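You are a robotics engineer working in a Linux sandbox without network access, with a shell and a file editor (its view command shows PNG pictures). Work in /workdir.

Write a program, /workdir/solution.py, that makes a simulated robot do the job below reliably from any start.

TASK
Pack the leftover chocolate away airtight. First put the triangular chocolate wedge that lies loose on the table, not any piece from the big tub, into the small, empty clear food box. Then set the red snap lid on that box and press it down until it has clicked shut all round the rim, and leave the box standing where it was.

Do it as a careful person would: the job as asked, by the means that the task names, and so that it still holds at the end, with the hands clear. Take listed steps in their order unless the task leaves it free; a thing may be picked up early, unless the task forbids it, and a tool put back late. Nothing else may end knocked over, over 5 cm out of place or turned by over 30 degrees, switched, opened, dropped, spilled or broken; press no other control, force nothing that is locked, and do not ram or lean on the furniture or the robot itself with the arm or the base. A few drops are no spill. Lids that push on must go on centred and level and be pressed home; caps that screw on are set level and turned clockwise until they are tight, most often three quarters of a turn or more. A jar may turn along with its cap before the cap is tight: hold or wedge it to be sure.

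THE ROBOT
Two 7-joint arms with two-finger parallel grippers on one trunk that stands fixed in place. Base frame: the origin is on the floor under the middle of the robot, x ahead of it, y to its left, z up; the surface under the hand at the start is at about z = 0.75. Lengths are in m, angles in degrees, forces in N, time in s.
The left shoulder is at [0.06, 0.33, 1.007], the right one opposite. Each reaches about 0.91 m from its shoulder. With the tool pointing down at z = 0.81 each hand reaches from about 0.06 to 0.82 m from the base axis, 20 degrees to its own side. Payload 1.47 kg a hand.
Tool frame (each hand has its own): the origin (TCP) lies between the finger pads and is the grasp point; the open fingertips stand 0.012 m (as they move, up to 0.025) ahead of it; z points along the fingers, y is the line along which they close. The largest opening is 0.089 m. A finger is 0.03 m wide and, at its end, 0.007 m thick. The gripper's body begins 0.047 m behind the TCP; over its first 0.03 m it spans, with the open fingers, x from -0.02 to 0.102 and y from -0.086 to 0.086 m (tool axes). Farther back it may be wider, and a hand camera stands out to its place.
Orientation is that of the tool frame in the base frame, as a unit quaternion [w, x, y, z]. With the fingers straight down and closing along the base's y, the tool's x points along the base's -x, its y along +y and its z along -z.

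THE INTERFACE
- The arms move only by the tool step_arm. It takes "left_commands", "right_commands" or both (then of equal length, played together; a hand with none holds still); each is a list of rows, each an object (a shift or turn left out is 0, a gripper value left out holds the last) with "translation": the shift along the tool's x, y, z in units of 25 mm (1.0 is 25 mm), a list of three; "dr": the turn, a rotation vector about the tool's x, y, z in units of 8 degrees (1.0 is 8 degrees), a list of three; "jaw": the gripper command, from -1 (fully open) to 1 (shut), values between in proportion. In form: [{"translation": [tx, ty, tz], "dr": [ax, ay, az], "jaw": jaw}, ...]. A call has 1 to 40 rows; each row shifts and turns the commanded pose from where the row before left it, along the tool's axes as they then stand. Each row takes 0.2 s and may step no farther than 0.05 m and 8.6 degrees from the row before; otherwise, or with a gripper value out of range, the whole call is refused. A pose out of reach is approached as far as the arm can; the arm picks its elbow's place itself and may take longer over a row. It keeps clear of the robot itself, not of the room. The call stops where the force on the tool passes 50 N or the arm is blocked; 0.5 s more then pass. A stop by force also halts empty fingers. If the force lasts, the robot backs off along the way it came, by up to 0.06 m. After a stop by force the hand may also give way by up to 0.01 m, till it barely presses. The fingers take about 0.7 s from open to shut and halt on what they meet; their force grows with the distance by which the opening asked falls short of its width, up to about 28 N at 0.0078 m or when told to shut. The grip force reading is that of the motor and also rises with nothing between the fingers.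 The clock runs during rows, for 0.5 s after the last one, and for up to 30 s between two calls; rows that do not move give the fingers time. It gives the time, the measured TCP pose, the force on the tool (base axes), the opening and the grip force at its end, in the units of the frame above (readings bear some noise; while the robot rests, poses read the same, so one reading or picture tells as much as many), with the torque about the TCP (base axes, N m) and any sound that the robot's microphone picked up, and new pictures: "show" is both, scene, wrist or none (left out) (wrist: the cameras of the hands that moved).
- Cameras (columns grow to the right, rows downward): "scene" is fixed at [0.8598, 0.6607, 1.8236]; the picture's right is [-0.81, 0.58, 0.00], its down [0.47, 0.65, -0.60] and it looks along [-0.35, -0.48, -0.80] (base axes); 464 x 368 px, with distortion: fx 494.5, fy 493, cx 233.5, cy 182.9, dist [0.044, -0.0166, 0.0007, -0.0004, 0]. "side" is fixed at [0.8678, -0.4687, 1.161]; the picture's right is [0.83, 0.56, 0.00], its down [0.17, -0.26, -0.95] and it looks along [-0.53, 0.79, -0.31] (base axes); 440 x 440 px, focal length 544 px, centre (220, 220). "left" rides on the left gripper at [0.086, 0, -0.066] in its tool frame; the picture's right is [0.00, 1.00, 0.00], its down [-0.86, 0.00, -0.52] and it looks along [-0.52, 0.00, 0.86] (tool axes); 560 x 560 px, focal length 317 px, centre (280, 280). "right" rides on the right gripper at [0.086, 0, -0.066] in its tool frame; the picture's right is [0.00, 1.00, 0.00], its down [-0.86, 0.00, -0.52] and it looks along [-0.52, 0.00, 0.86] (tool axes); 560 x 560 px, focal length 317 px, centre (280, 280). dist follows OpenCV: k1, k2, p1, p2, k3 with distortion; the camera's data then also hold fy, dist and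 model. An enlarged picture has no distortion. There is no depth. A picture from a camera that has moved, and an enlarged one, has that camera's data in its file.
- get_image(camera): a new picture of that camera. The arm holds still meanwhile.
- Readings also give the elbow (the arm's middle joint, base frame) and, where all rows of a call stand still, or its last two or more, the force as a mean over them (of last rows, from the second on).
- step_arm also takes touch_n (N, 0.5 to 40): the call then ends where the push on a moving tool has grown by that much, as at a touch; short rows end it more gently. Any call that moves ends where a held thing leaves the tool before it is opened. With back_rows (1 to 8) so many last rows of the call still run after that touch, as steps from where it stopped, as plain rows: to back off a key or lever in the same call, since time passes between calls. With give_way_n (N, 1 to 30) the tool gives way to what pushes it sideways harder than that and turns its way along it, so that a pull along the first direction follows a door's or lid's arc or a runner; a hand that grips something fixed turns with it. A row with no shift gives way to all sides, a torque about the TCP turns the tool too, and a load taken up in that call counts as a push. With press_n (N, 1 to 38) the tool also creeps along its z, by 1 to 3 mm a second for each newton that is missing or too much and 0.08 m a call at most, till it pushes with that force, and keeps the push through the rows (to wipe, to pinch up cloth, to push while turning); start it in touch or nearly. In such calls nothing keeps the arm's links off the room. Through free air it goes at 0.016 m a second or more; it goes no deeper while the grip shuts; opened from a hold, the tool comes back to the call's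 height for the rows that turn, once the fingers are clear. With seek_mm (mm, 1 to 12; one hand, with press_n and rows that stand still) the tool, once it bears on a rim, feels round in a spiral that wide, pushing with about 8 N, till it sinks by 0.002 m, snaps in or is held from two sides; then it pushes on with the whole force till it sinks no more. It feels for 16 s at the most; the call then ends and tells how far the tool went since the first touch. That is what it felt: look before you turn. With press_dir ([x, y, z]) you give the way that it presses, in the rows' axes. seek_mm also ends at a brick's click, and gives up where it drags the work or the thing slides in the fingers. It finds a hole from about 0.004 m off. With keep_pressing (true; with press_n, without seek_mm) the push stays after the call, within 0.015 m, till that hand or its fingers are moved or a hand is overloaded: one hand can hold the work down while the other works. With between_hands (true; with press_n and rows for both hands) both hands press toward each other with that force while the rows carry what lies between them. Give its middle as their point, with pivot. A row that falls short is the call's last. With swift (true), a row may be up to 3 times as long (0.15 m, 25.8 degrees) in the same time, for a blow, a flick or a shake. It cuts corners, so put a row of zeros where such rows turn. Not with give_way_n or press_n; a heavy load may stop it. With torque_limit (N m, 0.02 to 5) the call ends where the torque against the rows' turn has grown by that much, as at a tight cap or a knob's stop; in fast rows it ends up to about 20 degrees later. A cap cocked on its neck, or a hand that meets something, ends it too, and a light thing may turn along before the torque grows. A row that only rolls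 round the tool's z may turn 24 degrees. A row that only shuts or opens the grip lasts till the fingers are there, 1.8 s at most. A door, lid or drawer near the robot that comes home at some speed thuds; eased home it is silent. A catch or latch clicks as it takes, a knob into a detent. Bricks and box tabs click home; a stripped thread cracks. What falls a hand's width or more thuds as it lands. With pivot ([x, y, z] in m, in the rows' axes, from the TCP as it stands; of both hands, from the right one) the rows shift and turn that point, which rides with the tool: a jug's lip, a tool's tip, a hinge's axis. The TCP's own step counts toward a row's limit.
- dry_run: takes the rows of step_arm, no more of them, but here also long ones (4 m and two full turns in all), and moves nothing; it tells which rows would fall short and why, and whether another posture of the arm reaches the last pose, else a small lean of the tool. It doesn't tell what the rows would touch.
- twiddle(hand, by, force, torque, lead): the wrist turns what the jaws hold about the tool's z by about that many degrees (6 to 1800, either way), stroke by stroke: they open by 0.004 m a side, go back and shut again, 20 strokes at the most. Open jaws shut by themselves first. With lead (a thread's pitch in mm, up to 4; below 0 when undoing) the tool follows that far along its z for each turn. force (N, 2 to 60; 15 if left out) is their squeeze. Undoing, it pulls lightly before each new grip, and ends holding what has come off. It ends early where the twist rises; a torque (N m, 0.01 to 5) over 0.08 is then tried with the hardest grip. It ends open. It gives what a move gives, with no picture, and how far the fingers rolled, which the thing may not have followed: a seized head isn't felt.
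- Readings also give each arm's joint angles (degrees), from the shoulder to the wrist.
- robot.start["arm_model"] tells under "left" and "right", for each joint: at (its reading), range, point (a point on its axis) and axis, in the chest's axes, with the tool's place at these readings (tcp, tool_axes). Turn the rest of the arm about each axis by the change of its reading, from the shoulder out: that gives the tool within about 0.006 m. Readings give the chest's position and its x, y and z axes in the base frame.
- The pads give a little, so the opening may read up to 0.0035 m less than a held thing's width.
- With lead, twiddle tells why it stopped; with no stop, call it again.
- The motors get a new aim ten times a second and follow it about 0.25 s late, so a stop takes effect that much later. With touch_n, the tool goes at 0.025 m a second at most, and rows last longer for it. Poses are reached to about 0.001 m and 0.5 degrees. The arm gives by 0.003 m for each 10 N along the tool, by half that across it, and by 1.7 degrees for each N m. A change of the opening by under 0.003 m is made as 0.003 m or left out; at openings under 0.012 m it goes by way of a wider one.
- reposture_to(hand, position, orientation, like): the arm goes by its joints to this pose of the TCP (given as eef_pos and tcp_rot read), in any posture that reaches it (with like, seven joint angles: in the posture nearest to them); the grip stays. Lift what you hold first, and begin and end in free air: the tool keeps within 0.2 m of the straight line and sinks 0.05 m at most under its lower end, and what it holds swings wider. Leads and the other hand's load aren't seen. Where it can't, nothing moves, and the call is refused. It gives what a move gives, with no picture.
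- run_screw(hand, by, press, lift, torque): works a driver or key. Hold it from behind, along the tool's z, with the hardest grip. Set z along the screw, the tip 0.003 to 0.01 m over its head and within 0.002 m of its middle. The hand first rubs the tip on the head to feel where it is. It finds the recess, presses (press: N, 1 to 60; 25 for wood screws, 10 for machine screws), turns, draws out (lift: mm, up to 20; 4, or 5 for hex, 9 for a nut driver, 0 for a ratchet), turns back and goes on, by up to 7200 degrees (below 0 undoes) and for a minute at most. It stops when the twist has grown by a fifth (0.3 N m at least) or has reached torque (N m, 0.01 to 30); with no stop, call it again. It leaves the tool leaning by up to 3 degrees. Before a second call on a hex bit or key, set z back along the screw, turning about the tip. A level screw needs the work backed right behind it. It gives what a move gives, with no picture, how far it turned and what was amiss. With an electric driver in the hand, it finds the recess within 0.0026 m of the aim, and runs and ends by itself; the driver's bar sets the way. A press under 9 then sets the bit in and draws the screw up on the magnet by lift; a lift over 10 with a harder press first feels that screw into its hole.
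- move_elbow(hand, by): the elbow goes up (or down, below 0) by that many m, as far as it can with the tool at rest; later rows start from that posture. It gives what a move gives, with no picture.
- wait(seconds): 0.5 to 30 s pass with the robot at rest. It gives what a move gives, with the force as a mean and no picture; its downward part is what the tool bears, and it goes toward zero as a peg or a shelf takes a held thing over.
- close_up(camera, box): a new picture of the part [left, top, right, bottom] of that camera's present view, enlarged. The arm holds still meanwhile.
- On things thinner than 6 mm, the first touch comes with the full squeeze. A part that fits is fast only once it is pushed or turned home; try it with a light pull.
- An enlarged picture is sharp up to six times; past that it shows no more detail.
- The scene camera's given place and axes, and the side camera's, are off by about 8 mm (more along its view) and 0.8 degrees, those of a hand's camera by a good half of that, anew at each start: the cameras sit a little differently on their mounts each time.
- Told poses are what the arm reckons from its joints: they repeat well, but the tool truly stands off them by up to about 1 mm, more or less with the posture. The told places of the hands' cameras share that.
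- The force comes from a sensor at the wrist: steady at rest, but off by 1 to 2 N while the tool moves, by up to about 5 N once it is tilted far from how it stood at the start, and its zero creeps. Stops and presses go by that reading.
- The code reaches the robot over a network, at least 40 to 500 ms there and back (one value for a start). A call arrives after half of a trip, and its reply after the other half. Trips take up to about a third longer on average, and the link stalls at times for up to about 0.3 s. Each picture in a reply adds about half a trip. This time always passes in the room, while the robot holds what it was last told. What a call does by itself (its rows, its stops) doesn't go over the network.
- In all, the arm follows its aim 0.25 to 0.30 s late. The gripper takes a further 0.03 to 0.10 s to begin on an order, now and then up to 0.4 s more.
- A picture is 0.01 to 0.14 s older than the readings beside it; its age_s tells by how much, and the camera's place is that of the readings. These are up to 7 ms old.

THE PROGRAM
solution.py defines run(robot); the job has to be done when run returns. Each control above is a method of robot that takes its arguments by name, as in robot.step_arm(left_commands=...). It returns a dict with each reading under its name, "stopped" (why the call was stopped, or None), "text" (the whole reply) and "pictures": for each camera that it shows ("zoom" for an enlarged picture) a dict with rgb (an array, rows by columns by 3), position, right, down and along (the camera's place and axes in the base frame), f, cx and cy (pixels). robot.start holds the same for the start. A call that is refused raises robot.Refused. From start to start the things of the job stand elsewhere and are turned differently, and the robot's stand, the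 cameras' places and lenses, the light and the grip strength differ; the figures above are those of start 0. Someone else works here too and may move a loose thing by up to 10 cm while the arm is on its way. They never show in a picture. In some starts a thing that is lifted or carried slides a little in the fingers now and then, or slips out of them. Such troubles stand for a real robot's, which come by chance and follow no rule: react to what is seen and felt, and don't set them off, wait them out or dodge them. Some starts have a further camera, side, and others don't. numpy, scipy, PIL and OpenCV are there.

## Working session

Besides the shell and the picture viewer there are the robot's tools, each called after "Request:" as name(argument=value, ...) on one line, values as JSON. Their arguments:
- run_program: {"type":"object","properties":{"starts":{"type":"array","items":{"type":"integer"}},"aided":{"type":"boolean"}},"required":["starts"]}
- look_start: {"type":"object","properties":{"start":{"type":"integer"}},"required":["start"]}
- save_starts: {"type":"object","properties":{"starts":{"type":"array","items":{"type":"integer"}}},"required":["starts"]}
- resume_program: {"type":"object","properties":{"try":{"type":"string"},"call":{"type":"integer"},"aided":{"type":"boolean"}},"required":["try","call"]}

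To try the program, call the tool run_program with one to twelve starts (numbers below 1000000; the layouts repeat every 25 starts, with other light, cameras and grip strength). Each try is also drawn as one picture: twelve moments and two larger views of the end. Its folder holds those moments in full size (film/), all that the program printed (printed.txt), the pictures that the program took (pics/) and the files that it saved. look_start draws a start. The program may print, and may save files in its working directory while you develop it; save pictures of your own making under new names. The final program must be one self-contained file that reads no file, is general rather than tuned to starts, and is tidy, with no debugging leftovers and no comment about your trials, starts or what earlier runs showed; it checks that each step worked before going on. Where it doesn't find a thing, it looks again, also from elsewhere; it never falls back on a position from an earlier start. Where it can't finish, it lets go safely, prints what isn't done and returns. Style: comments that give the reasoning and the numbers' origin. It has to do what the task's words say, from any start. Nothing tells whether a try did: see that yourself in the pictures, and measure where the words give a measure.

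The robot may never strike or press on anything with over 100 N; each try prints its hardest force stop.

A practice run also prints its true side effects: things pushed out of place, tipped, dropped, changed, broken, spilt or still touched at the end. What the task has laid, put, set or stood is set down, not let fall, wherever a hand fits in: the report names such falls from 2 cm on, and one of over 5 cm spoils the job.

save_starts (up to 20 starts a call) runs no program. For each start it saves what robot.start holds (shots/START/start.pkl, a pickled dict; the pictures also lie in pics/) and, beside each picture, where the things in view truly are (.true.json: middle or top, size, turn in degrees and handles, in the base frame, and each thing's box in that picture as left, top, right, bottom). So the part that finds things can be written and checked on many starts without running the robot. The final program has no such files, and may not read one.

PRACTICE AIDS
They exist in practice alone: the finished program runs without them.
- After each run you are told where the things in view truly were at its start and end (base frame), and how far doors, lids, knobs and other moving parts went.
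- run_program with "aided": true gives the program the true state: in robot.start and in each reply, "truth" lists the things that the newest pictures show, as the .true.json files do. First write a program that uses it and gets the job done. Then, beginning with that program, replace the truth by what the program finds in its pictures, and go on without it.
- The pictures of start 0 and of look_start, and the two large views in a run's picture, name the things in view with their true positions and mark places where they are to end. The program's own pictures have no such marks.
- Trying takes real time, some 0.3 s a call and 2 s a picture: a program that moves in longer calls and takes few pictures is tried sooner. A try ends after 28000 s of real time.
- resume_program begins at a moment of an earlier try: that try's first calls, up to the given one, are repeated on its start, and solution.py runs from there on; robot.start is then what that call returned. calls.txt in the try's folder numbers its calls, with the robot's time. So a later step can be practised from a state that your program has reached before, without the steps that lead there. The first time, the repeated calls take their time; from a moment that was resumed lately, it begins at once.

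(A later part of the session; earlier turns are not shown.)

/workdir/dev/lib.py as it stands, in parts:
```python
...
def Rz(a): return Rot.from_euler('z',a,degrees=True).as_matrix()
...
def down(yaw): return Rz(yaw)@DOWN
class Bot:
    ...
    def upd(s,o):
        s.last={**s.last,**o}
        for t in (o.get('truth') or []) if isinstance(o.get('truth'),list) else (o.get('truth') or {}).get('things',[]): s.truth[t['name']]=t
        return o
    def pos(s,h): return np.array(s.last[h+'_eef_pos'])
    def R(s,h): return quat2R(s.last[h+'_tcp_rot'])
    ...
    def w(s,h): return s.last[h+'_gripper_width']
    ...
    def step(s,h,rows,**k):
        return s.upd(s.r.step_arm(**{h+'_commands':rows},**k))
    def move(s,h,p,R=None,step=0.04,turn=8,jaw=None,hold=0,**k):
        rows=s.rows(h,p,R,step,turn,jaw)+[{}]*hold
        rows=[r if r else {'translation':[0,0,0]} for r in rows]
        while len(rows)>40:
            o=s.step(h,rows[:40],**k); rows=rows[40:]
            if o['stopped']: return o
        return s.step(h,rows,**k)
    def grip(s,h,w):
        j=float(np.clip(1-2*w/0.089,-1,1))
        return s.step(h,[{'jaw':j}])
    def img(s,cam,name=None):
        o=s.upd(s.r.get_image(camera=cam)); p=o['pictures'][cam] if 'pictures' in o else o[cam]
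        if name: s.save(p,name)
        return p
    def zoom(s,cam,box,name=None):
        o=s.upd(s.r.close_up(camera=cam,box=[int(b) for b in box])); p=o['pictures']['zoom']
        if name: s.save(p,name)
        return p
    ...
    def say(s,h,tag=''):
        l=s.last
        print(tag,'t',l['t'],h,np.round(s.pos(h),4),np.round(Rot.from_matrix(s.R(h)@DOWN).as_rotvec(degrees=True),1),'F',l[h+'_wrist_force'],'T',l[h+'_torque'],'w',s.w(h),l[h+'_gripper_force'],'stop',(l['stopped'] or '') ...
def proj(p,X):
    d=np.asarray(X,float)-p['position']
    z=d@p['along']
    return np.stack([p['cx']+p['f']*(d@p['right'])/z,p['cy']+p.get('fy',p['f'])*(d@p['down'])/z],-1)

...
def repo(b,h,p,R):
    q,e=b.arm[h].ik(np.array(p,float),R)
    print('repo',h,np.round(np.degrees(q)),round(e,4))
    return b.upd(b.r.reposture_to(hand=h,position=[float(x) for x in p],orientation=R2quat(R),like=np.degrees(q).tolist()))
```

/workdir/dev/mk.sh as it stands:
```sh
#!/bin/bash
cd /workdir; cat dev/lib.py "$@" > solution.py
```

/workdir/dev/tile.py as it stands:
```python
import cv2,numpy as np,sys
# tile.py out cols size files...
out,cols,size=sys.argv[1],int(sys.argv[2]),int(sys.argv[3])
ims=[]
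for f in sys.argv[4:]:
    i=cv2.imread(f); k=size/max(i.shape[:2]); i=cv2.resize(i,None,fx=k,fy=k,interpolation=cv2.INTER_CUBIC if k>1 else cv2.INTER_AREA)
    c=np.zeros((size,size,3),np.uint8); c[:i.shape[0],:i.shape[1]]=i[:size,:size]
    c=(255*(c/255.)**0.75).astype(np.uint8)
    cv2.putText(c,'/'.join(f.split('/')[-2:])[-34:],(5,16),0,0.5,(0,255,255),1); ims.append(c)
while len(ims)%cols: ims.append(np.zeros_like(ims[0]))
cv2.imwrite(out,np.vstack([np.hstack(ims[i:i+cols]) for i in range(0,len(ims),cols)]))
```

```bash
cd /workdir; cat runs/007*/printed.txt | sed "s/'name': 'lid', //; s/'size': \[0.17, 0.098, 0.017\], //" | cut -c1-170
```

```text
repo right [ 25.  19.  -0. 104.   0.  57. -65.] 0.0
--- long 0 0 [ 0.0002  0.     -0.0001]
shut t 8.5 right [ 0.5583 -0.097   0.7989] [  0.1  -0.  -90.1] F [-0.1, 0.0, 0.4] T [-0.01, -0.09, 0.0] w 0.0121 28.1 stop 
lift t 9.7 right [ 0.5578 -0.0965  0.8134] [ -0.1   0.1 -89.6] F [-0.1, 0.0, -0.8] T [0.0, -0.01, 0.01] w 0.0121 28.1 stop 
{'centre': [0.6, -0.096, 0.783], 'yaw': -89.0, 'tilt': 0, 'foot_top_z': [0.774, 0.791]}
shaken t 12.2 right [ 0.5578 -0.0963  0.813 ] [ -0.4   0.1 -89.7] F [-0.1, 0.0, -0.6] T [0.01, 0.01, 0.0] w 0.0121 28.0 stop 
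{'centre': [0.6, -0.096, 0.783], 'yaw': -90.0, 'tilt': 0, 'foot_top_z': [0.774, 0.792]}
repo right [ 26.  14.  -0. 114.  -5.  45. -60.] 0.0
--- long 8 0 [ 0.0004  0.0005 -0.0005]
shut t 22.6 right [ 0.5541 -0.0971  0.7967] [  6.2  -6.8 -89.8] F [0.0, 0.7, 1.5] T [0.02, -0.09, 0.02] w 0.0124 28.1 stop 
lift t 23.8 right [ 0.5535 -0.0981  0.81  ] [  6.4  -6.2 -89.8] F [-0.2, 0.1, -0.7] T [-0.02, -0.02, -0.01] w 0.0124 28.4 stop 
{'centre': [0.599, -0.098, 0.782], 'yaw': -90.0, 'tilt': 2, 'foot_top_z': [0.772, 0.793]}
shaken t 26.3 right [ 0.5532 -0.098   0.8095] [  6.4  -6.2 -89.8] F [-0.3, -0.3, -0.5] T [0.06, -0.02, 0.0] w 0.0121 27.9 stop 
{'centre': [0.599, -0.098, 0.783], 'yaw': -90.0, 'tilt': 2, 'foot_top_z': [0.772, 0.793]}
repo right [ 27.  10.  -0. 121. -12.  36. -54.] 0.0
--- long 15 0 [ 0.     -0.0002 -0.0005]
shut t 36.2 right [ 0.551  -0.0981  0.7951] [ 12.  -11.9 -89.3] F [0.5, 0.7, 2.7] T [-0.12, -0.05, 0.03] w 0.0128 27.6 stop 
lift t 37.6 right [ 0.5508 -0.0987  0.807 ] [ 11.9 -11.6 -89.4] F [-0.2, 0.2, -0.4] T [-0.03, -0.02, -0.02] w 0.0128 28.1 stop 
{'centre': [0.599, -0.099, 0.781], 'yaw': -90.0, 'tilt': 2, 'foot_top_z': [0.771, 0.791]}
shaken t 40.1 right [ 0.5506 -0.0989  0.8067] [ 11.9 -11.6 -89.8] F [-0.3, 0.1, -0.4] T [-0.02, -0.02, -0.01] w 0.0128 27.5 stop 
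{'centre': [0.599, -0.099, 0.781], 'yaw': -90.0, 'tilt': 2, 'foot_top_z': [0.771, 0.791]}
repo right [ 27.  10.  -0. 121. -12.  36. -54.] 0.0
--- long 15 0.001 [ 0.0002  0.0001 -0.0008]
shut t 50.7 right [ 0.5512 -0.098   0.7953] [ 11.9 -11.6 -89.1] F [0.2, 0.5, 1.2] T [-0.06, -0.09, -0.04] w 0.0128 28.0 stop 
lift t 51.9 right [ 0.5507 -0.0977  0.8089] [ 11.6 -12.1 -89.6] F [-0.4, 0.0, -0.7] T [0.02, -0.06, -0.01] w 0.0128 27.6 stop 
{'centre': [0.599, -0.098, 0.783], 'yaw': -90.0, 'tilt': 2, 'foot_top_z': [0.772, 0.793]}
shaken t 54.4 right [ 0.5511 -0.0975  0.8091] [ 11.7 -12.3 -89.6] F [-0.4, 0.0, -0.4] T [0.02, -0.03, 0.01] w 0.0128 27.7 stop 
{'centre': [0.599, -0.098, 0.783], 'yaw': -90.0, 'tilt': 2, 'foot_top_z': [0.772, 0.794]}
repo right [ 26.   7.  -0. 132. -43.  19. -26.] 0.0
--- long 30 0 [ 0.0002 -0.0004 -0.0009]
shut t 65.6 right [ 0.5453 -0.0992  0.7883] [ 23.7 -23.4 -88.1] F [-0.6, 0.5, 1.8] T [0.0, -0.08, -0.01] w 0.0131 27.8 stop 
lift t 66.8 right [ 0.5453 -0.1001  0.8011] [ 23.5 -23.5 -87.4] F [-0.1, 0.2, -0.2] T [-0.01, 0.03, -0.03] w 0.0131 27.9 stop 
{'centre': [0.599, -0.099, 0.787], 'yaw': -90.0, 'tilt': 14, 'foot_top_z': [0.766, 0.808]}
shaken t 69.3 right [ 0.5452 -0.0996  0.8006] [ 23.6 -23.5 -87.3] F [-0.3, 0.0, -1.1] T [0.02, -0.04, -0.01] w 0.0131 27.9 stop 
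{'centre': [0.598, -0.099, 0.787], 'yaw': -90.0, 'tilt': 14, 'foot_top_z': [0.766, 0.807]}
repo right [ 10.  20.   0. 105.  18.  54.  -1.] 0.0
--- short 15 0 [ 0.0004 -0.0002 -0.0007]
shut t 80.5 right [ 0.6042 -0.1832  0.796 ] [ -0.4 -23.4 178.4] F [-0.3, 0.0, 3.5] T [0.05, 0.03, -0.01] w 0.0137 27.9 stop 
lift t 81.7 right [ 0.6025 -0.1836  0.8058] [  -0.2   23.9 -178.2] F [0.4, 0.2, -0.4] T [-0.06, 0.06, 0.0] w 0.0137 28.0 stop 
{'centre': [0.601, -0.098, 0.779], 'yaw': -90.0, 'tilt': 0, 'foot_top_z': [0.77, 0.789]}
shaken t 84.2 right [ 0.6023 -0.1836  0.806 ] [  -0.    23.9 -178.3] F [0.0, -0.4, -0.5] T [0.06, 0.0, -0.01] w 0.0131 28.4 stop 
{'centre': [0.601, -0.098, 0.779], 'yaw': -90.0, 'tilt': 1, 'foot_top_z': [0.77, 0.789]}
repo right [  7.  20.   0. 107.  31.  54. -12.] 0.0
--- short 25 0 [ 0.0008  0.0004 -0.001 ]
shut t 94.5 right [ 0.6038 -0.1842  0.7922] [   0.2   39.  -175.3] F [-0.7, -0.6, 4.6] T [0.07, -0.03, -0.01] w 0.0151 28.0 stop 
lift t 95.8 right [ 0.6014 -0.1842  0.8009] [  0.4 -38.6 175.6] F [-0.3, 0.1, -0.5] T [-0.02, -0.05, -0.03] w 0.0148 28.1 stop 
{'centre': [0.601, -0.095, 0.778], 'yaw': -90.0, 'tilt': 1, 'foot_top_z': [0.768, 0.789]}
shaken t 98.2 right [ 0.6015 -0.1845  0.8006] [  0.4 -38.6 175.6] F [-0.3, -0.2, -0.5] T [0.03, -0.04, -0.02] w 0.0148 27.9 stop 
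{'centre': [0.601, -0.095, 0.779], 'yaw': -90.0, 'tilt': 2, 'foot_top_z': [0.768, 0.791]}
```

```bash
cd /workdir; cat > dev/e5.py <<'E'
def run(robot):
    b=Bot(robot); T=b.truth; h='right'
    def lid():
        b.img('right'); t=b.truth['lid']; return t
    def snd(o):
        for l in o['text'].split('\n'):
            if not l.startswith(('t:','left_','right_','chest','right joints')): print('   >',l)
        print('    keys',[ (k,o[k]) for k in o if not k.startswith(('left_','right_','chest','right joints')) and k not in('text','t','truth','pictures','stopped')])
    def zs(name):
        p=b.img('side'); uv=proj(p,B+[0,0,0.02]); u=np.clip(uv,80,360); b.zoom('side',[u[0]-80,u[1]-80,u[0]+80,u[1]+80],name); print(name,b.truth['lid'],b.truth['food box'])
    repo(b,'left',[0.35,0.5,1.05],down(180))
    t=lid(); L=np.array(t['centre']); yaw=t['yaw']+90
    B=np.array(b.truth['food box']['centre']); byaw=b.truth['food box']['yaw']
    out=Rz(yaw)@np.array([-1.,0,0]); R=Rz(yaw)@down(-90); half=0.049
    w0=0.028
    g=np.array([L[0],L[1],0.7735+0.0252])+out*(half-0.007)
    repo(b,h,g+[0,0,0.1],R)
    b.grip(h,w0)
    b.move(h,g+[0,0,0.006],R)
    b.move(h,g-[0,0,0.004],R,step=0.001,touch_n=2)
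    b.grip(h,0); b.say(h,'shut')
    b.move(h,g+[0,0,0.09],R,step=0.015); b.say(h,'lift')
    t=lid(); print(t)
    off=b.R(h).T@(np.array(t['centre'])-b.pos(h))
    d=(byaw-t['yaw']+90)%180-90
    R2=Rz(d)@R
    tgt=np.array([B[0],B[1],0.811+0.0085+0.02])-R2@off
    b.move(h,tgt+[0,0,0.03],R2,step=0.02)
    b.move(h,tgt,R2,step=0.01); zs('p0'); b.img('right','w0')
    for k in range(5):
        o=b.move(h,tgt-[0,0,0.035],R2,step=0.001,touch_n=2 if k<2 else 4); b.say(h,'down'); snd(o)
        o=b.upd(robot.wait(seconds=0.5)); b.say(h,'wait'); snd(o); zs('p%d'%(k+1))
        if k==0: break
    b.grip(h,w0); b.move(h,b.pos(h)+[0,0,0.03],R2,step=0.01); zs('rel')
    b.grip(h,0)
    c=np.array([B[0],B[1],0.86])
    b.move(h,c,R2)
    o=b.move(h,c-[0,0,0.04],R2,step=0.001,touch_n=2); b.say(h,'touch'); snd(o)
    for k in range(8):
        o=b.move(h,c-[0,0,0.05],R2,step=0.001,touch_n=6); b.say(h,'press'); snd(o)
    b.move(h,c+[0,0,0.05],R2); zs('end'); b.img('right','w1')
E
dev/mk.sh dev/e5.py
```

```text
(no output)
```

Request:
run_program(starts=[7], aided=true)

```text
start 7: the program ran to its end; ended at 50 s after 37 calls; force stops 0; side effects: none; picture: runs/008_start7/film.png
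truly, at the start (base frame, m): chocolate wedge middle [0.677, 0.218, 0.761], turned -1.0 degrees; food box middle [0.524, 0.045, 0.78], turned 93.0 degrees; lid middle [0.495, -0.2, 0.768], turned -90.0 degrees
truly, at the end (base frame, m): chocolate wedge middle [0.677, 0.218, 0.761], turned -1.0 degrees; food box middle [0.524, 0.045, 0.78], turned 93.0 degrees; lid middle [0.49, -0.199, 0.768], turned -89.0 degrees; foil wrapper middle [0.918, 0.023, 0.751], its own corners [[0.869, 0.031, 0.751], [0.897, -0.022, 0.751], [0.967, 0.015, 0.75], [0.939, 0.068, 0.751]], 100% lying open; foil wrapper middle [0.921, 0.017, 0.751], its own corners [[0.871, 0.013, 0.751], [0.911, -0.032, 0.751], [0.971, 0.02, 0.751], [0.932, 0.066, 0.751]], 100% lying open; foil wrapper middle [0.924, 0.015, 0.751], its own corners [[0.874, 0.017, 0.751], [0.908, -0.032, 0.751], [0.974, 0.012, 0.751], [0.94, 0.062, 0.751]], 100% lying open; chopping board middle [0.858, 0.275, 0.754], turned -93.0 degrees; cartridge lever middle [0.919, 0.187, 0.784], slid to 0.034 (shut 0.0, open 0.034); label strip middle [0.852, -0.212, 0.751], its own corners [[0.8, -0.181, 0.75], [0.804, -0.249, 0.75], [0.904, -0.243, 0.75], [0.9, -0.176, 0.75]], 100% lying open
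truly, parts that move: kitchen scale tare button slides from 0 (shut) to 2 (open) mm: -0 at the start, -0 to -0 on the way, -0 at the end; cartridge lever slides from 0 (shut) to 34 (open) mm: 34 at the start, 34 to 34 on the way, 34 at the end; gas knob turns from 0 (shut) to 170 (open) degrees: 0 at the start, 0 to 0 on the way, 0 at the end
, 'centre': [0.49, -0.199, 0.768], 'size': [0.17, 0.098, 0.017], 'yaw': -89.0, 'tilt': 0, 'foot_top_z': [0.76, 0.777]} {'name': 'food box', 'centre': [0.524, 0.045, 0.78], 'size': [0.162, 0.09, 0.061], 'yaw': 93.0, 'tilt': 0, 'foot_top_z': [0.75, 0.811]}
down t 24.9 right [0.4869 0.0434 0.8838] [  0.    0.1 -88.1] F [0.2, 0.1, 0.0] T [0.0, 0.02, -0.01] w 0.0 22.7 stop 
    keys []
wait t 26.0 right [0.487  0.0434 0.884 ] [  0.    0.1 -88.1] F [0.1, 0.0, 0.0] T [0.0, 0.01, -0.01] w 0.0 22.8 stop 
    keys []
p1 {'name': 'lid', 'centre': [0.49, -0.199, 0.768], 'size': [0.17, 0.098, 0.017], 'yaw': -89.0, 'tilt': 0, 'foot_top_z': [0.76, 0.777]} {'name': 'food box', 'centre': [0.524, 0.045, 0.78], 'size': [0.162, 0.09, 0.061], 'yaw': 93.0, 'tilt': 0, 'foot_top_z': [0.75, 0.811]}
rel {'name': 'lid', 'centre': [0.49, -0.199, 0.768], 'size': [0.17, 0.098, 0.017], 'yaw': -89.0, 'tilt': 0, 'foot_top_z': [0.76, 0.777]} {'name': 'food box', 'centre': [0.524, 0.045, 0.78], 'size': [0.162, 0.09, 0.061], 'yaw': 93.0, 'tilt': 0, 'foot_top_z': [0.75, 0.811]}
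touch t 39.7 right [0.524  0.0452 0.8201] [  0.   -0.3 -88.1] F [0.1, 0.0, 0.1] T [0.0, 0.01, 0.0] w 0.0 22.4 stop 
    keys []
press t 42.5 right [0.524  0.0454 0.8112] [  0.1  -0.4 -88.1] F [0.1, 0.1, -0.1] T [-0.01, 0.01, 0.0] w 0.0 22.1 stop 
    keys []
press t 43.5 right [0.5243 0.0451 0.8102] [ -0.3   0.1 -87.6] F [0.1, 0.2, 0.3] T [-0.02, 0.0, 0.0] w 0.0 23.1 stop 
    keys []
press t 44.2 right [0.5243 0.0442 0.8099] [  0.3   0.4 -88.1] F [0.0, 0.1, 0.1] T [-0.01, 0.0, 0.0] w 0.0 22.5 stop 
    keys []
press t 45.0 right [0.5234 0.0453 0.8097] [  0.1  -0.4 -88.2] F [0.1, 0.0, 0.0] T [-0.01, 0.02, 0.0] w 0.0 22.6 stop 
    keys []
press t 45.8 right [0.5242 0.0455 0.81  ] [ -0.1   0.1 -88.1] F [0.4, 0.0, 0.0] T [0.0, 0.05, 0.0] w 0.0 22.8 stop 
    keys []
press t 46.6 right [0.5244 0.0446 0.8097] [ -0.3   0.1 -88.1] F [0.1, 0.0, 0.0] T [0.01, 0.01, 0.0] w 0.0 22.7 stop 
    keys []
press t 47.4 right [0.5227 0.0446 0.8096] [  0.   -0.4 -87.6] F [-0.1, -0.1, 0.0] T [0.02, -0.01, -0.01] w 0.0 22.9 stop 
    keys []
press t 48.4 right [0.5253 0.046  0.8105] [  0.3   0.4 -88.1] F [0.0, 0.2, 0.0] T [-0.02, -0.01, 0.0] w 0.0 23.0 stop 
    keys []
end {'name': 'lid', 'centre': [0.49, -0.199, 0.768], 'size': [0.17, 0.098, 0.017], 'yaw': -89.0, 'tilt': 0, 'foot_top_z': [0.76, 0.777]} {'name': 'food box', 'centre': [0.524, 0.045, 0.78], 'size': [0.162, 0.09, 0.061], 'yaw': 93.0, 'tilt': 0, 'foot_top_z': [0.75, 0.811]}
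```

```bash
cd /workdir; cat runs/008*/printed.txt | sed "s/'name': //g; s/'size': \[[^]]*\], //g" | cut -c1-260; cd runs/008*;  python3 ../../dev/tile.py ../../view/a.png 3 520 p0.png w0.png p1.png rel.png end.png w1.png
```

```text
repo left [-30. -28.  -0. 130.  -0.  78. -30.] 0.0
repo right [ 18.  -5.  -0. 135.   0.  50. -72.] 0.0
shut t 10.9 right [ 0.4531 -0.1997  0.7984] [ -0.1   0.1 -90. ] F [0.2, 0.1, 0.7] T [0.02, -0.02, -0.02] w 0.0122 27.7 stop 
lift t 12.2 right [ 0.4525 -0.2     0.847 ] [ -0.  -0. -90.] F [-0.2, 0.1, 0.2] T [-0.01, -0.03, -0.02] w 0.0 22.7 stop stopped in row 4 (right hand): the held thing left the tool; the comma
{'lid', 'centre': [0.49, -0.199, 0.768], 'yaw': -89.0, 'tilt': 0, 'foot_top_z': [0.76, 0.777]}
p0 {'lid', 'centre': [0.49, -0.199, 0.768], 'yaw': -89.0, 'tilt': 0, 'foot_top_z': [0.76, 0.777]} {'food box', 'centre': [0.524, 0.045, 0.78], 'yaw': 93.0, 'tilt': 0, 'foot_top_z': [0.75, 0.811]}
down t 24.9 right [0.4869 0.0434 0.8838] [  0.    0.1 -88.1] F [0.2, 0.1, 0.0] T [0.0, 0.02, -0.01] w 0.0 22.7 stop 
    keys []
wait t 26.0 right [0.487  0.0434 0.884 ] [  0.    0.1 -88.1] F [0.1, 0.0, 0.0] T [0.0, 0.01, -0.01] w 0.0 22.8 stop 
    keys []
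p1 {'lid', 'centre': [0.49, -0.199, 0.768], 'yaw': -89.0, 'tilt': 0, 'foot_top_z': [0.76, 0.777]} {'food box', 'centre': [0.524, 0.045, 0.78], 'yaw': 93.0, 'tilt': 0, 'foot_top_z': [0.75, 0.811]}
rel {'lid', 'centre': [0.49, -0.199, 0.768], 'yaw': -89.0, 'tilt': 0, 'foot_top_z': [0.76, 0.777]} {'food box', 'centre': [0.524, 0.045, 0.78], 'yaw': 93.0, 'tilt': 0, 'foot_top_z': [0.75, 0.811]}
touch t 39.7 right [0.524  0.0452 0.8201] [  0.   -0.3 -88.1] F [0.1, 0.0, 0.1] T [0.0, 0.01, 0.0] w 0.0 22.4 stop 
    keys []
press t 42.5 right [0.524  0.0454 0.8112] [  0.1  -0.4 -88.1] F [0.1, 0.1, -0.1] T [-0.01, 0.01, 0.0] w 0.0 22.1 stop 
    keys []
press t 43.5 right [0.5243 0.0451 0.8102] [ -0.3   0.1 -87.6] F [0.1, 0.2, 0.3] T [-0.02, 0.0, 0.0] w 0.0 23.1 stop 
    keys []
press t 44.2 right [0.5243 0.0442 0.8099] [  0.3   0.4 -88.1] F [0.0, 0.1, 0.1] T [-0.01, 0.0, 0.0] w 0.0 22.5 stop 
    keys []
press t 45.0 right [0.5234 0.0453 0.8097] [  0.1  -0.4 -88.2] F [0.1, 0.0, 0.0] T [-0.01, 0.02, 0.0] w 0.0 22.6 stop 
    keys []
press t 45.8 right [0.5242 0.0455 0.81  ] [ -0.1   0.1 -88.1] F [0.4, 0.0, 0.0] T [0.0, 0.05, 0.0] w 0.0 22.8 stop 
    keys []
press t 46.6 right [0.5244 0.0446 0.8097] [ -0.3   0.1 -88.1] F [0.1, 0.0, 0.0] T [0.01, 0.01, 0.0] w 0.0 22.7 stop 
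    keys []
press t 47.4 right [0.5227 0.0446 0.8096] [  0.   -0.4 -87.6] F [-0.1, -0.1, 0.0] T [0.02, -0.01, -0.01] w 0.0 22.9 stop 
    keys []
press t 48.4 right [0.5253 0.046  0.8105] [  0.3   0.4 -88.1] F [0.0, 0.2, 0.0] T [-0.02, -0.01, 0.0] w 0.0 23.0 stop 
    keys []
end {'lid', 'centre': [0.49, -0.199, 0.768], 'yaw': -89.0, 'tilt': 0, 'foot_top_z': [0.76, 0.777]} {'food box', 'centre': [0.524, 0.045, 0.78], 'yaw': 93.0, 'tilt': 0, 'foot_top_z': [0.75, 0.811]}
```

View /workdir/view/a.png

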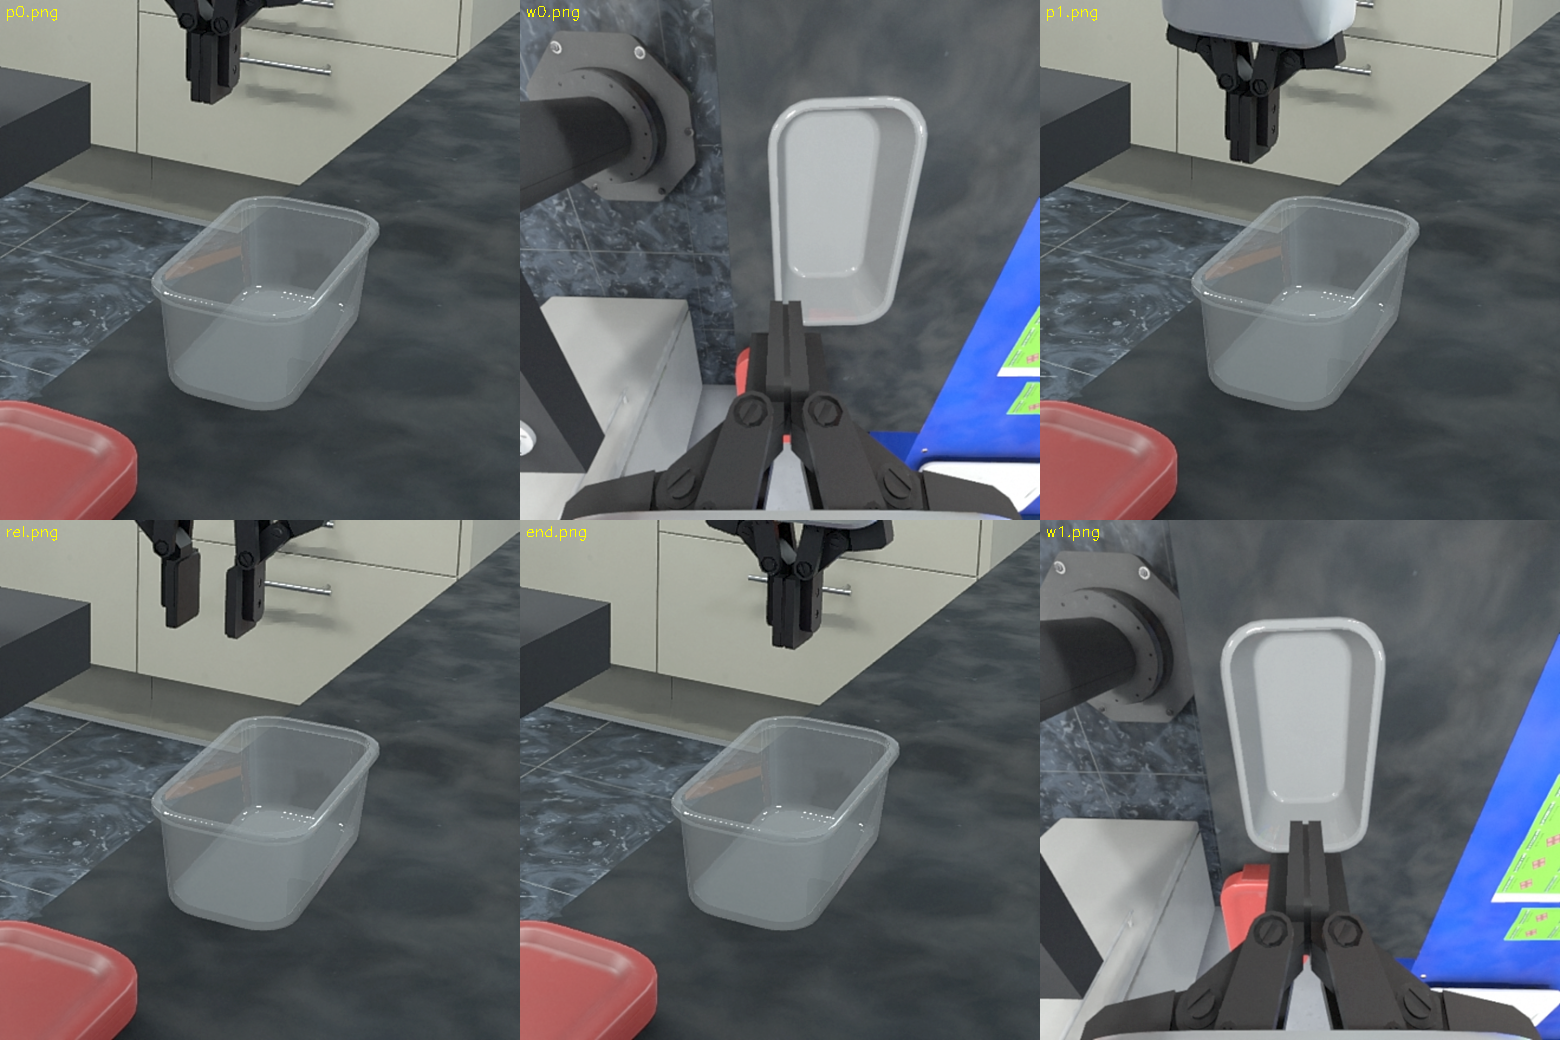

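```bash
cd /workdir; python3 - <<'E'
s=open('dev/e5.py').read()
a=s.index("    t=lid(); L="); z=s.index("    t=lid(); print(t)")
blk=s[a:z]
blk=blk.replace("b.move(h,g+[0,0,0.09],R,step=0.015); b.say(h,'lift')","o=b.move(h,g+[0,0,0.09],R,step=0.015); b.say(h,'lift'); snd(o)\n    if b.w(h)>0.005: break\n    b.move(h,g+[0,0,0.09],R)")
blk="    for attempt in range(4):\n"+''.join('    '+l+'\n' for l in blk.splitlines())
s=s[:a]+blk+s[z:]
s=s.replace("        print('    keys'","        if 0: print('    keys'")
open('dev/e5.py','w').write(s)
E
dev/mk.sh dev/e5.py
```

```text
(no output)
```

Request:
run_program(starts=[7], aided=true)

```text
start 7: the program ran to its end; ended at 50 s after 37 calls; force stops 0; side effects: none; picture: runs/009_start7/film.png
truly, at the start (base frame, m): chocolate wedge middle [0.677, 0.218, 0.761], turned -1.0 degrees; food box middle [0.524, 0.045, 0.78], turned 93.0 degrees; lid middle [0.495, -0.2, 0.768], turned -90.0 degrees
truly, at the end (base frame, m): chocolate wedge middle [0.677, 0.218, 0.761], turned -1.0 degrees; food box middle [0.525, 0.045, 0.78], turned 94.0 degrees; lid middle [0.525, 0.046, 0.811], turned -86.0 degrees; foil wrapper middle [0.918, 0.023, 0.751], its own corners [[0.869, 0.031, 0.751], [0.897, -0.022, 0.751], [0.967, 0.015, 0.75], [0.939, 0.068, 0.751]], 100% lying open; foil wrapper middle [0.921, 0.017, 0.751], its own corners [[0.871, 0.013, 0.751], [0.911, -0.032, 0.751], [0.971, 0.02, 0.751], [0.932, 0.066, 0.751]], 100% lying open; foil wrapper middle [0.924, 0.015, 0.751], its own corners [[0.874, 0.017, 0.751], [0.908, -0.032, 0.751], [0.974, 0.012, 0.751], [0.94, 0.062, 0.751]], 100% lying open; chopping board middle [0.858, 0.275, 0.754], turned -93.0 degrees; cartridge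 lever middle [0.919, 0.187, 0.784], slid to 0.034 (shut 0.0, open 0.034); label strip middle [0.852, -0.212, 0.751], its own corners [[0.8, -0.181, 0.75], [0.804, -0.249, 0.75], [0.904, -0.243, 0.75], [0.9, -0.176, 0.75]], 100% lying open
truly, parts that move: kitchen scale tare button slides from 0 (shut) to 2 (open) mm: -0 at the start, -0 to -0 on the way, -0 at the end; cartridge lever slides from 0 (shut) to 34 (open) mm: 34 at the start, 34 to 34 on the way, 34 at the end; gas knob turns from 0 (shut) to 170 (open) degrees: 0 at the start, 0 to 0 on the way, 0 at the end
ked; the commanded pose now lies on the row's line, as far along as the tool got
press t 39.7 right [0.5247 0.045  0.8399] [  0.3  -0.3 -87.1] F [0.2, 0.1, 1.1] T [-0.02, 0.04, 0.0] w 0.0 22.3 stop stopped in row 14 (right hand): the force on the tool changed by as mu
   > stopped in row 14 (right hand): the force on the tool changed by as much as was asked; the commanded pose now lies on the row's line, as far along as the tool got
press t 41.5 right [0.5246 0.0452 0.8399] [  0.1   0.1 -87.1] F [-0.3, -0.4, 1.3] T [0.0, -0.01, -0.01] w 0.0 21.8 stop stopped in row 6 (right hand): the force on the tool changed by as muc
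   > stopped in row 6 (right hand): the force on the tool changed by as much as was asked; the commanded pose now lies on the row's line, as far along as the tool got
press t 43.3 right [0.5248 0.0451 0.8399] [  0.    0.1 -87.2] F [-0.1, -0.1, 1.6] T [-0.03, 0.04, -0.01] w 0.0 21.8 stop stopped in row 6 (right hand): the force on the tool changed by as muc
   > stopped in row 6 (right hand): the force on the tool changed by as much as was asked; the commanded pose now lies on the row's line, as far along as the tool got
press t 45.1 right [0.5245 0.0451 0.8399] [  0.    0.1 -87.2] F [0.0, 0.0, 1.2] T [-0.05, 0.03, -0.01] w 0.0 22.3 stop stopped in row 6 (right hand): the force on the tool changed by as muc
   > stopped in row 6 (right hand): the force on the tool changed by as much as was asked; the commanded pose now lies on the row's line, as far along as the tool got
press t 46.9 right [0.5248 0.0449 0.8399] [  0.    0.1 -87.2] F [-0.1, 0.0, 1.5] T [-0.05, 0.05, 0.0] w 0.0 21.6 stop stopped in row 6 (right hand): the force on the tool changed by as muc
   > stopped in row 6 (right hand): the force on the tool changed by as much as was asked; the commanded pose now lies on the row's line, as far along as the tool got
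press t 48.8 right [0.5246 0.0452 0.8399] [  0.    0.1 -87.1] F [-0.1, -0.3, 1.4] T [-0.02, 0.03, -0.01] w 0.0 21.6 stop stopped in row 6 (right hand): the force on the tool changed by as muc
   > stopped in row 6 (right hand): the force on the tool changed by as much as was asked; the commanded pose now lies on the row's line, as far along as the tool got
end {'name': 'lid', 'centre': [0.525, 0.046, 0.811], 'size': [0.17, 0.098, 0.017], 'yaw': -86.0, 'tilt': 0, 'foot_top_z': [0.802, 0.819]} {'name': 'food box', 'centre': [0.525, 0.045, 0.78], 'size': [0.162, 0.09, 0.061], 'yaw': 94.0, 'tilt': 0, 'foot_top_z': [0.75, 0.811]}
```

```bash
cd /workdir; cat runs/009*/printed.txt | sed "s/'name': //g; s/'size': \[[^]]*\], //g" | cut -c1-260; cd runs/009*;  python3 ../../dev/tile.py ../../view/a.png 3 520 p0.png w0.png p1.png rel.png end.png w1.png
```

```text
repo left [-30. -28.  -0. 130.  -0.  78. -30.] 0.0
repo right [ 18.  -5.  -0. 135.   0.  50. -72.] 0.0
shut t 11.1 right [ 0.4534 -0.2005  0.7983] [  0.3  -0.1 -89.8] F [0.0, -0.3, 0.8] T [-0.03, -0.04, -0.02] w 0.0122 27.7 stop 
lift t 13.1 right [ 0.4528 -0.1994  0.8889] [  0.1   0.  -89.8] F [0.1, 0.2, -0.3] T [-0.03, 0.02, 0.0] w 0.0122 27.9 stop 
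{'lid', 'centre': [0.495, -0.199, 0.859], 'yaw': -90.0, 'tilt': 0, 'foot_top_z': [0.85, 0.867]}
p0 {'lid', 'centre': [0.525, 0.045, 0.84], 'yaw': -87.0, 'tilt': 0, 'foot_top_z': [0.831, 0.849]} {'food box', 'centre': [0.524, 0.045, 0.78], 'yaw': 93.0, 'tilt': 0, 'foot_top_z': [0.75, 0.811]}
down t 23.2 right [0.4821 0.0428 0.8491] [  0.1  -0.1 -86.6] F [-0.2, -0.1, 0.8] T [0.04, 0.0, 0.0] w 0.0122 28.1 stop stopped in row 24 (right hand): the force on the tool changed by as mu
   > stopped in row 24 (right hand): the force on the tool changed by as much as was asked; the commanded pose now lies on the row's line, as far along as the tool got
wait t 24.3 right [0.4822 0.0428 0.8491] [  0.1  -0.1 -86.6] F [-0.2, -0.1, 0.7] T [0.03, 0.0, 0.0] w 0.0122 27.6 stop 
p1 {'lid', 'centre': [0.525, 0.046, 0.819], 'yaw': -87.0, 'tilt': 0, 'foot_top_z': [0.81, 0.828]} {'food box', 'centre': [0.524, 0.045, 0.78], 'yaw': 93.0, 'tilt': 0, 'foot_top_z': [0.75, 0.811]}
rel {'lid', 'centre': [0.527, 0.046, 0.817], 'yaw': -86.0, 'tilt': 7, 'foot_top_z': [0.798, 0.835]} {'food box', 'centre': [0.525, 0.045, 0.78], 'yaw': 94.0, 'tilt': 0, 'foot_top_z': [0.75, 0.811]}
touch t 32.8 right [0.5244 0.0447 0.8471] [ -0.1  -0.3 -87.1] F [0.2, 0.1, 0.7] T [-0.02, 0.0, 0.0] w 0.0 22.2 stop stopped in row 16 (right hand): the force on the tool changed by as mu
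   > stopped in row 16 (right hand): the force on the tool changed by as much as was asked; the commanded pose now lies on the row's line, as far along as the tool got
press t 34.5 right [0.5248 0.045  0.8469] [ -0.1  -0.3 -87.1] F [-0.3, -0.1, 1.5] T [-0.05, -0.02, 0.0] w 0.0 22.4 stop stopped in row 6 (right hand): the force on the tool changed by as muc
   > stopped in row 6 (right hand): the force on the tool changed by as much as was asked; the commanded pose now lies on the row's line, as far along as the tool got
press t 36.4 right [0.5241 0.0448 0.846 ] [ -0.1  -0.1 -87.1] F [0.3, -0.1, -0.1] T [0.02, 0.04, 0.0] w 0.0 21.5 stop stopped in row 6 (right hand): the force on the tool changed by as muc
   > stopped in row 6 (right hand): the force on the tool changed by as much as was asked; the commanded pose now lies on the row's line, as far along as the tool got
press t 39.7 right [0.5247 0.045  0.8399] [  0.3  -0.3 -87.1] F [0.2, 0.1, 1.1] T [-0.02, 0.04, 0.0] w 0.0 22.3 stop stopped in row 14 (right hand): the force on the tool changed by as mu
   > stopped in row 14 (right hand): the force on the tool changed by as much as was asked; the commanded pose now lies on the row's line, as far along as the tool got
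press t 41.5 right [0.5246 0.0452 0.8399] [  0.1   0.1 -87.1] F [-0.3, -0.4, 1.3] T [0.0, -0.01, -0.01] w 0.0 21.8 stop stopped in row 6 (right hand): the force on the tool changed by as muc
   > stopped in row 6 (right hand): the force on the tool changed by as much as was asked; the commanded pose now lies on the row's line, as far along as the tool got
press t 43.3 right [0.5248 0.0451 0.8399] [  0.    0.1 -87.2] F [-0.1, -0.1, 1.6] T [-0.03, 0.04, -0.01] w 0.0 21.8 stop stopped in row 6 (right hand): the force on the tool changed by as muc
   > stopped in row 6 (right hand): the force on the tool changed by as much as was asked; the commanded pose now lies on the row's line, as far along as the tool got
press t 45.1 right [0.5245 0.0451 0.8399] [  0.    0.1 -87.2] F [0.0, 0.0, 1.2] T [-0.05, 0.03, -0.01] w 0.0 22.3 stop stopped in row 6 (right hand): the force on the tool changed by as muc
   > stopped in row 6 (right hand): the force on the tool changed by as much as was asked; the commanded pose now lies on the row's line, as far along as the tool got
press t 46.9 right [0.5248 0.0449 0.8399] [  0.    0.1 -87.2] F [-0.1, 0.0, 1.5] T [-0.05, 0.05, 0.0] w 0.0 21.6 stop stopped in row 6 (right hand): the force on the tool changed by as muc
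   > stopped in row 6 (right hand): the force on the tool changed by as much as was asked; the commanded pose now lies on the row's line, as far along as the tool got
press t 48.8 right [0.5246 0.0452 0.8399] [  0.    0.1 -87.1] F [-0.1, -0.3, 1.4] T [-0.02, 0.03, -0.01] w 0.0 21.6 stop stopped in row 6 (right hand): the force on the tool changed by as muc
   > stopped in row 6 (right hand): the force on the tool changed by as much as was asked; the commanded pose now lies on the row's line, as far along as the tool got
end {'lid', 'centre': [0.525, 0.046, 0.811], 'yaw': -86.0, 'tilt': 0, 'foot_top_z': [0.802, 0.819]} {'food box', 'centre': [0.525, 0.045, 0.78], 'yaw': 94.0, 'tilt': 0, 'foot_top_z': [0.75, 0.811]}
```

View /workdir/view/a.png

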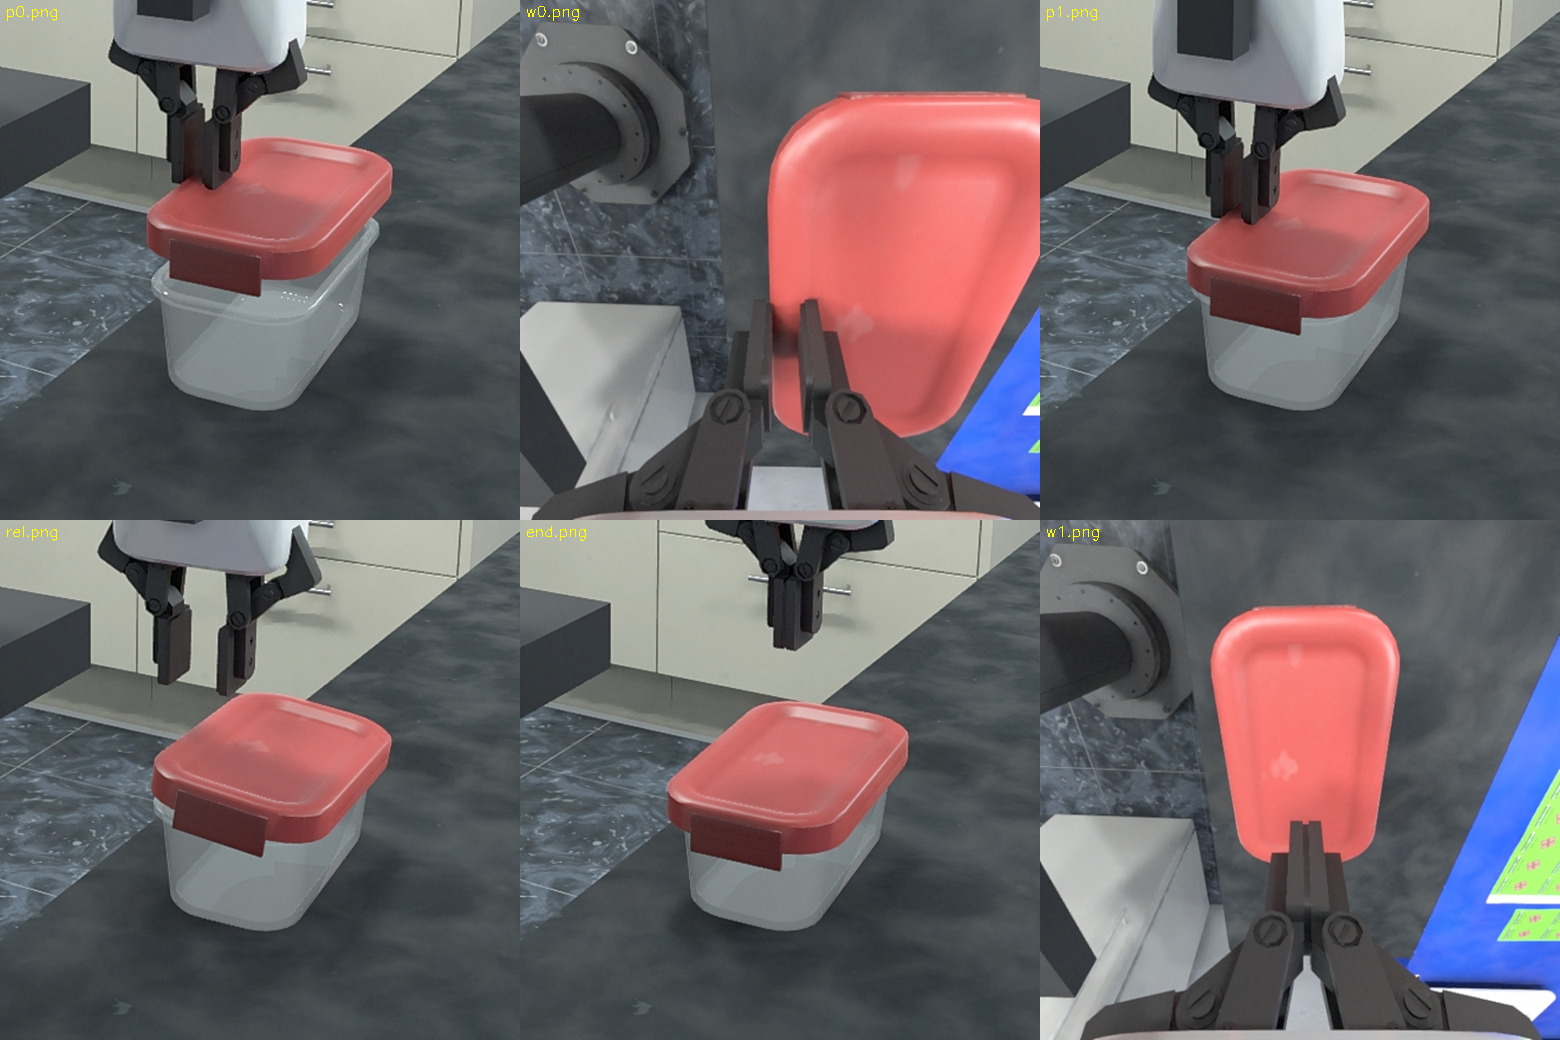

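```bash
cd /workdir; tail -4 runs/009*/calls.txt; cat > dev/e6.py <<'E'
def run(robot):
    b=Bot(robot); h='right'
    def snd(o):
        for l in o['text'].split('\n'):
            if not l.startswith(('t:','left_','right_','chest','right joints')): print('   >',l)
        k=[ (k,o[k]) for k in o if not k.startswith(('left_','right_','chest','right joints')) and k not in('text','t','truth','pictures','stopped')]
        if k: print('    keys',k)
    b.img('side')
    B=np.array(b.truth['food box']['centre']); byaw=b.truth['food box']['yaw']
    def zs(name):
        p=b.img('side'); uv=proj(p,B+[0,0,0.02]); u=np.clip(uv,80,360); b.zoom('side',[u[0]-60,u[1]-60,u[0]+60,u[1]+60],name); print(name,b.truth['lid'],b.truth['food box'])
    R2=b.R(h)
    for i,(dx,dy) in enumerate([(0,0),(0.05,0),(-0.05,0)]):
        c=np.array([B[0],B[1],0.85])+Rz(byaw)@[dx,dy,0]
        b.move(h,c,R2)
        o=b.move(h,c-[0,0,0.04],R2,step=0.001,touch_n=2); b.say(h,'touch'); snd(o)
        for f in (5,10,15,20,25,30,38):
            o=b.step(h,[{'translation':[0,0,0]}]*8,press_n=f); b.say(h,'press %d'%f); snd(o)
        o=b.move(h,c-[0,0,0.04],R2,step=0.001,touch_n=2); b.say(h,'touch'); snd(o)
        b.move(h,c,R2)
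        o=b.move(h,c-[0,0,0.04],R2,step=0.001,touch_n=2); b.say(h,'touch'); snd(o)
        b.move(h,c+[0,0,0.02],R2); zs('e%d'%i)
E
dev/mk.sh dev/e6.py
```

```text
34 49.8 s step_arm
35 49.8 s get_image
36 49.9 s close_up
37 50.0 s get_image
```

Request:
resume_program(try="009_start7", call=34, aided=true)

```text
start 7: the program ran to its end; ended at 125 s after 46 calls; force stops 0; side effects: none; picture: runs/010_start7/film.png
truly, at the start (base frame, m): chocolate wedge middle [0.677, 0.218, 0.761], turned -1.0 degrees; food box middle [0.524, 0.045, 0.78], turned 93.0 degrees; lid middle [0.495, -0.2, 0.768], turned -90.0 degrees
truly, at the end (base frame, m): chocolate wedge middle [0.677, 0.218, 0.761], turned -1.0 degrees; food box middle [0.539, 0.057, 0.78], turned 94.0 degrees; lid middle [0.538, 0.057, 0.811], turned -86.0 degrees; label strip middle [0.852, -0.212, 0.751], its own corners [[0.8, -0.181, 0.75], [0.804, -0.249, 0.75], [0.904, -0.243, 0.75], [0.9, -0.176, 0.75]], 100% lying open; foil wrapper middle [0.918, 0.023, 0.751], its own corners [[0.869, 0.031, 0.751], [0.897, -0.022, 0.751], [0.967, 0.015, 0.75], [0.939, 0.068, 0.751]], 100% lying open; foil wrapper middle [0.921, 0.017, 0.751], its own corners [[0.871, 0.013, 0.751], [0.911, -0.032, 0.751], [0.971, 0.02, 0.751], [0.932, 0.066, 0.751]], 100% lying open; foil wrapper middle [0.924, 0.015, 0.751], its own corners [[0.874, 0.017, 0.751], [0.908, -0.032, 0.751], [0.974, 0.012, 0.751], [0.94, 0.062, 0.751]], 100% lying open; label sheet middle [0.953, -0.016, 0.75], its own corners [[0.751, 0.128, 0.75], [0.757, -0.169, 0.751], [1.155, -0.161, 0.75], [1.149, 0.136, 0.75]], 100% lying open; cartridge lever middle [0.919, 0.187, 0.784], slid to 0.034 (shut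 0.0, open 0.034); chopping board middle [0.858, 0.275, 0.754], turned -93.0 degrees
truly, parts that move: kitchen scale tare button slides from 0 (shut) to 2 (open) mm: -0 at the start, -0 to -0 on the way, -0 at the end; cartridge lever slides from 0 (shut) to 34 (open) mm: 34 at the start, 34 to 34 on the way, 34 at the end; gas knob turns from 0 (shut) to 170 (open) degrees: 0 at the start, 0 to 0 on the way, 0 at the end
nded pose now lies on the row's line, as far along as the tool got
    keys [('stopped in row 8 (right hand)', "the force on the tool changed by as much as was asked; the commanded pose now lies on the row's line, as far along as the tool got")]
press 5 t 106.5 right [ 0.5293 -0.005   0.8431] [  0.   -0.8 -87.1] F [-1.4, -0.9, 5.1] T [-0.11, 0.05, 0.0] w 0.0 22.5 stop 
press 10 t 108.7 right [ 0.5295 -0.0048  0.843 ] [  0.   -0.9 -87.1] F [-2.1, -2.1, 9.6] T [-0.2, 0.08, -0.02] w 0.0 22.1 stop 
press 15 t 110.9 right [ 0.53   -0.0046  0.8429] [  0.   -0.9 -87.1] F [-4.4, -2.7, 15.3] T [-0.28, 0.13, -0.04] w 0.0 21.0 stop 
press 20 t 113.1 right [ 0.5303 -0.0041  0.8427] [  0.1  -1.1 -87.1] F [-5.5, -4.2, 21.0] T [-0.4, 0.15, -0.05] w 0.0 21.8 stop 
press 25 t 115.2 right [ 0.5311 -0.0038  0.843 ] [  0.3  -1.3 -87.1] F [-7.1, -4.3, 25.3] T [-0.47, 0.17, -0.07] w 0.0 22.6 stop 
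press 30 t 117.5 right [ 0.5315 -0.0032  0.843 ] [  0.3  -1.5 -87.2] F [-7.5, -5.6, 29.4] T [-0.55, 0.2, -0.08] w 0.0 21.9 stop 
press 38 t 119.6 right [ 0.5327 -0.0026  0.8427] [  0.4  -1.6 -87.2] F [-9.5, -6.8, 37.7] T [-0.71, 0.25, -0.09] w 0.0 22.2 stop 
touch t 120.8 right [ 0.5342 -0.0028  0.8435] [  0.4  -1.8 -87.2] F [-0.1, -1.2, 2.3] T [-0.08, 0.01, 0.0] w 0.0 22.6 stop stopped in row 3 (right hand): the force on the tool changed by as muc
   > stopped in row 3 (right hand): the force on the tool changed by as much as was asked; the commanded pose now lies on the row's line, as far along as the tool got
    keys [('stopped in row 3 (right hand)', "the force on the tool changed by as much as was asked; the commanded pose now lies on the row's line, as far along as the tool got")]
touch t 123.8 right [ 0.5279 -0.0045  0.8433] [ -0.1  -0.1 -87.2] F [0.0, -0.3, 0.7] T [0.03, 0.0, -0.01] w 0.0 22.1 stop stopped in row 8 (right hand): the force on the tool changed by as muc
   > stopped in row 8 (right hand): the force on the tool changed by as much as was asked; the commanded pose now lies on the row's line, as far along as the tool got
    keys [('stopped in row 8 (right hand)', "the force on the tool changed by as much as was asked; the commanded pose now lies on the row's line, as far along as the tool got")]
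e2 {'name': 'lid', 'centre': [0.538, 0.057, 0.811], 'size': [0.17, 0.098, 0.017], 'yaw': -86.0, 'tilt': 0, 'foot_top_z': [0.802, 0.819]} {'name': 'food box', 'centre': [0.539, 0.057, 0.78], 'size': [0.162, 0.09, 0.061], 'yaw': 94.0, 'tilt': 0, 'foot_top_z': [0.75, 0.811]}
```

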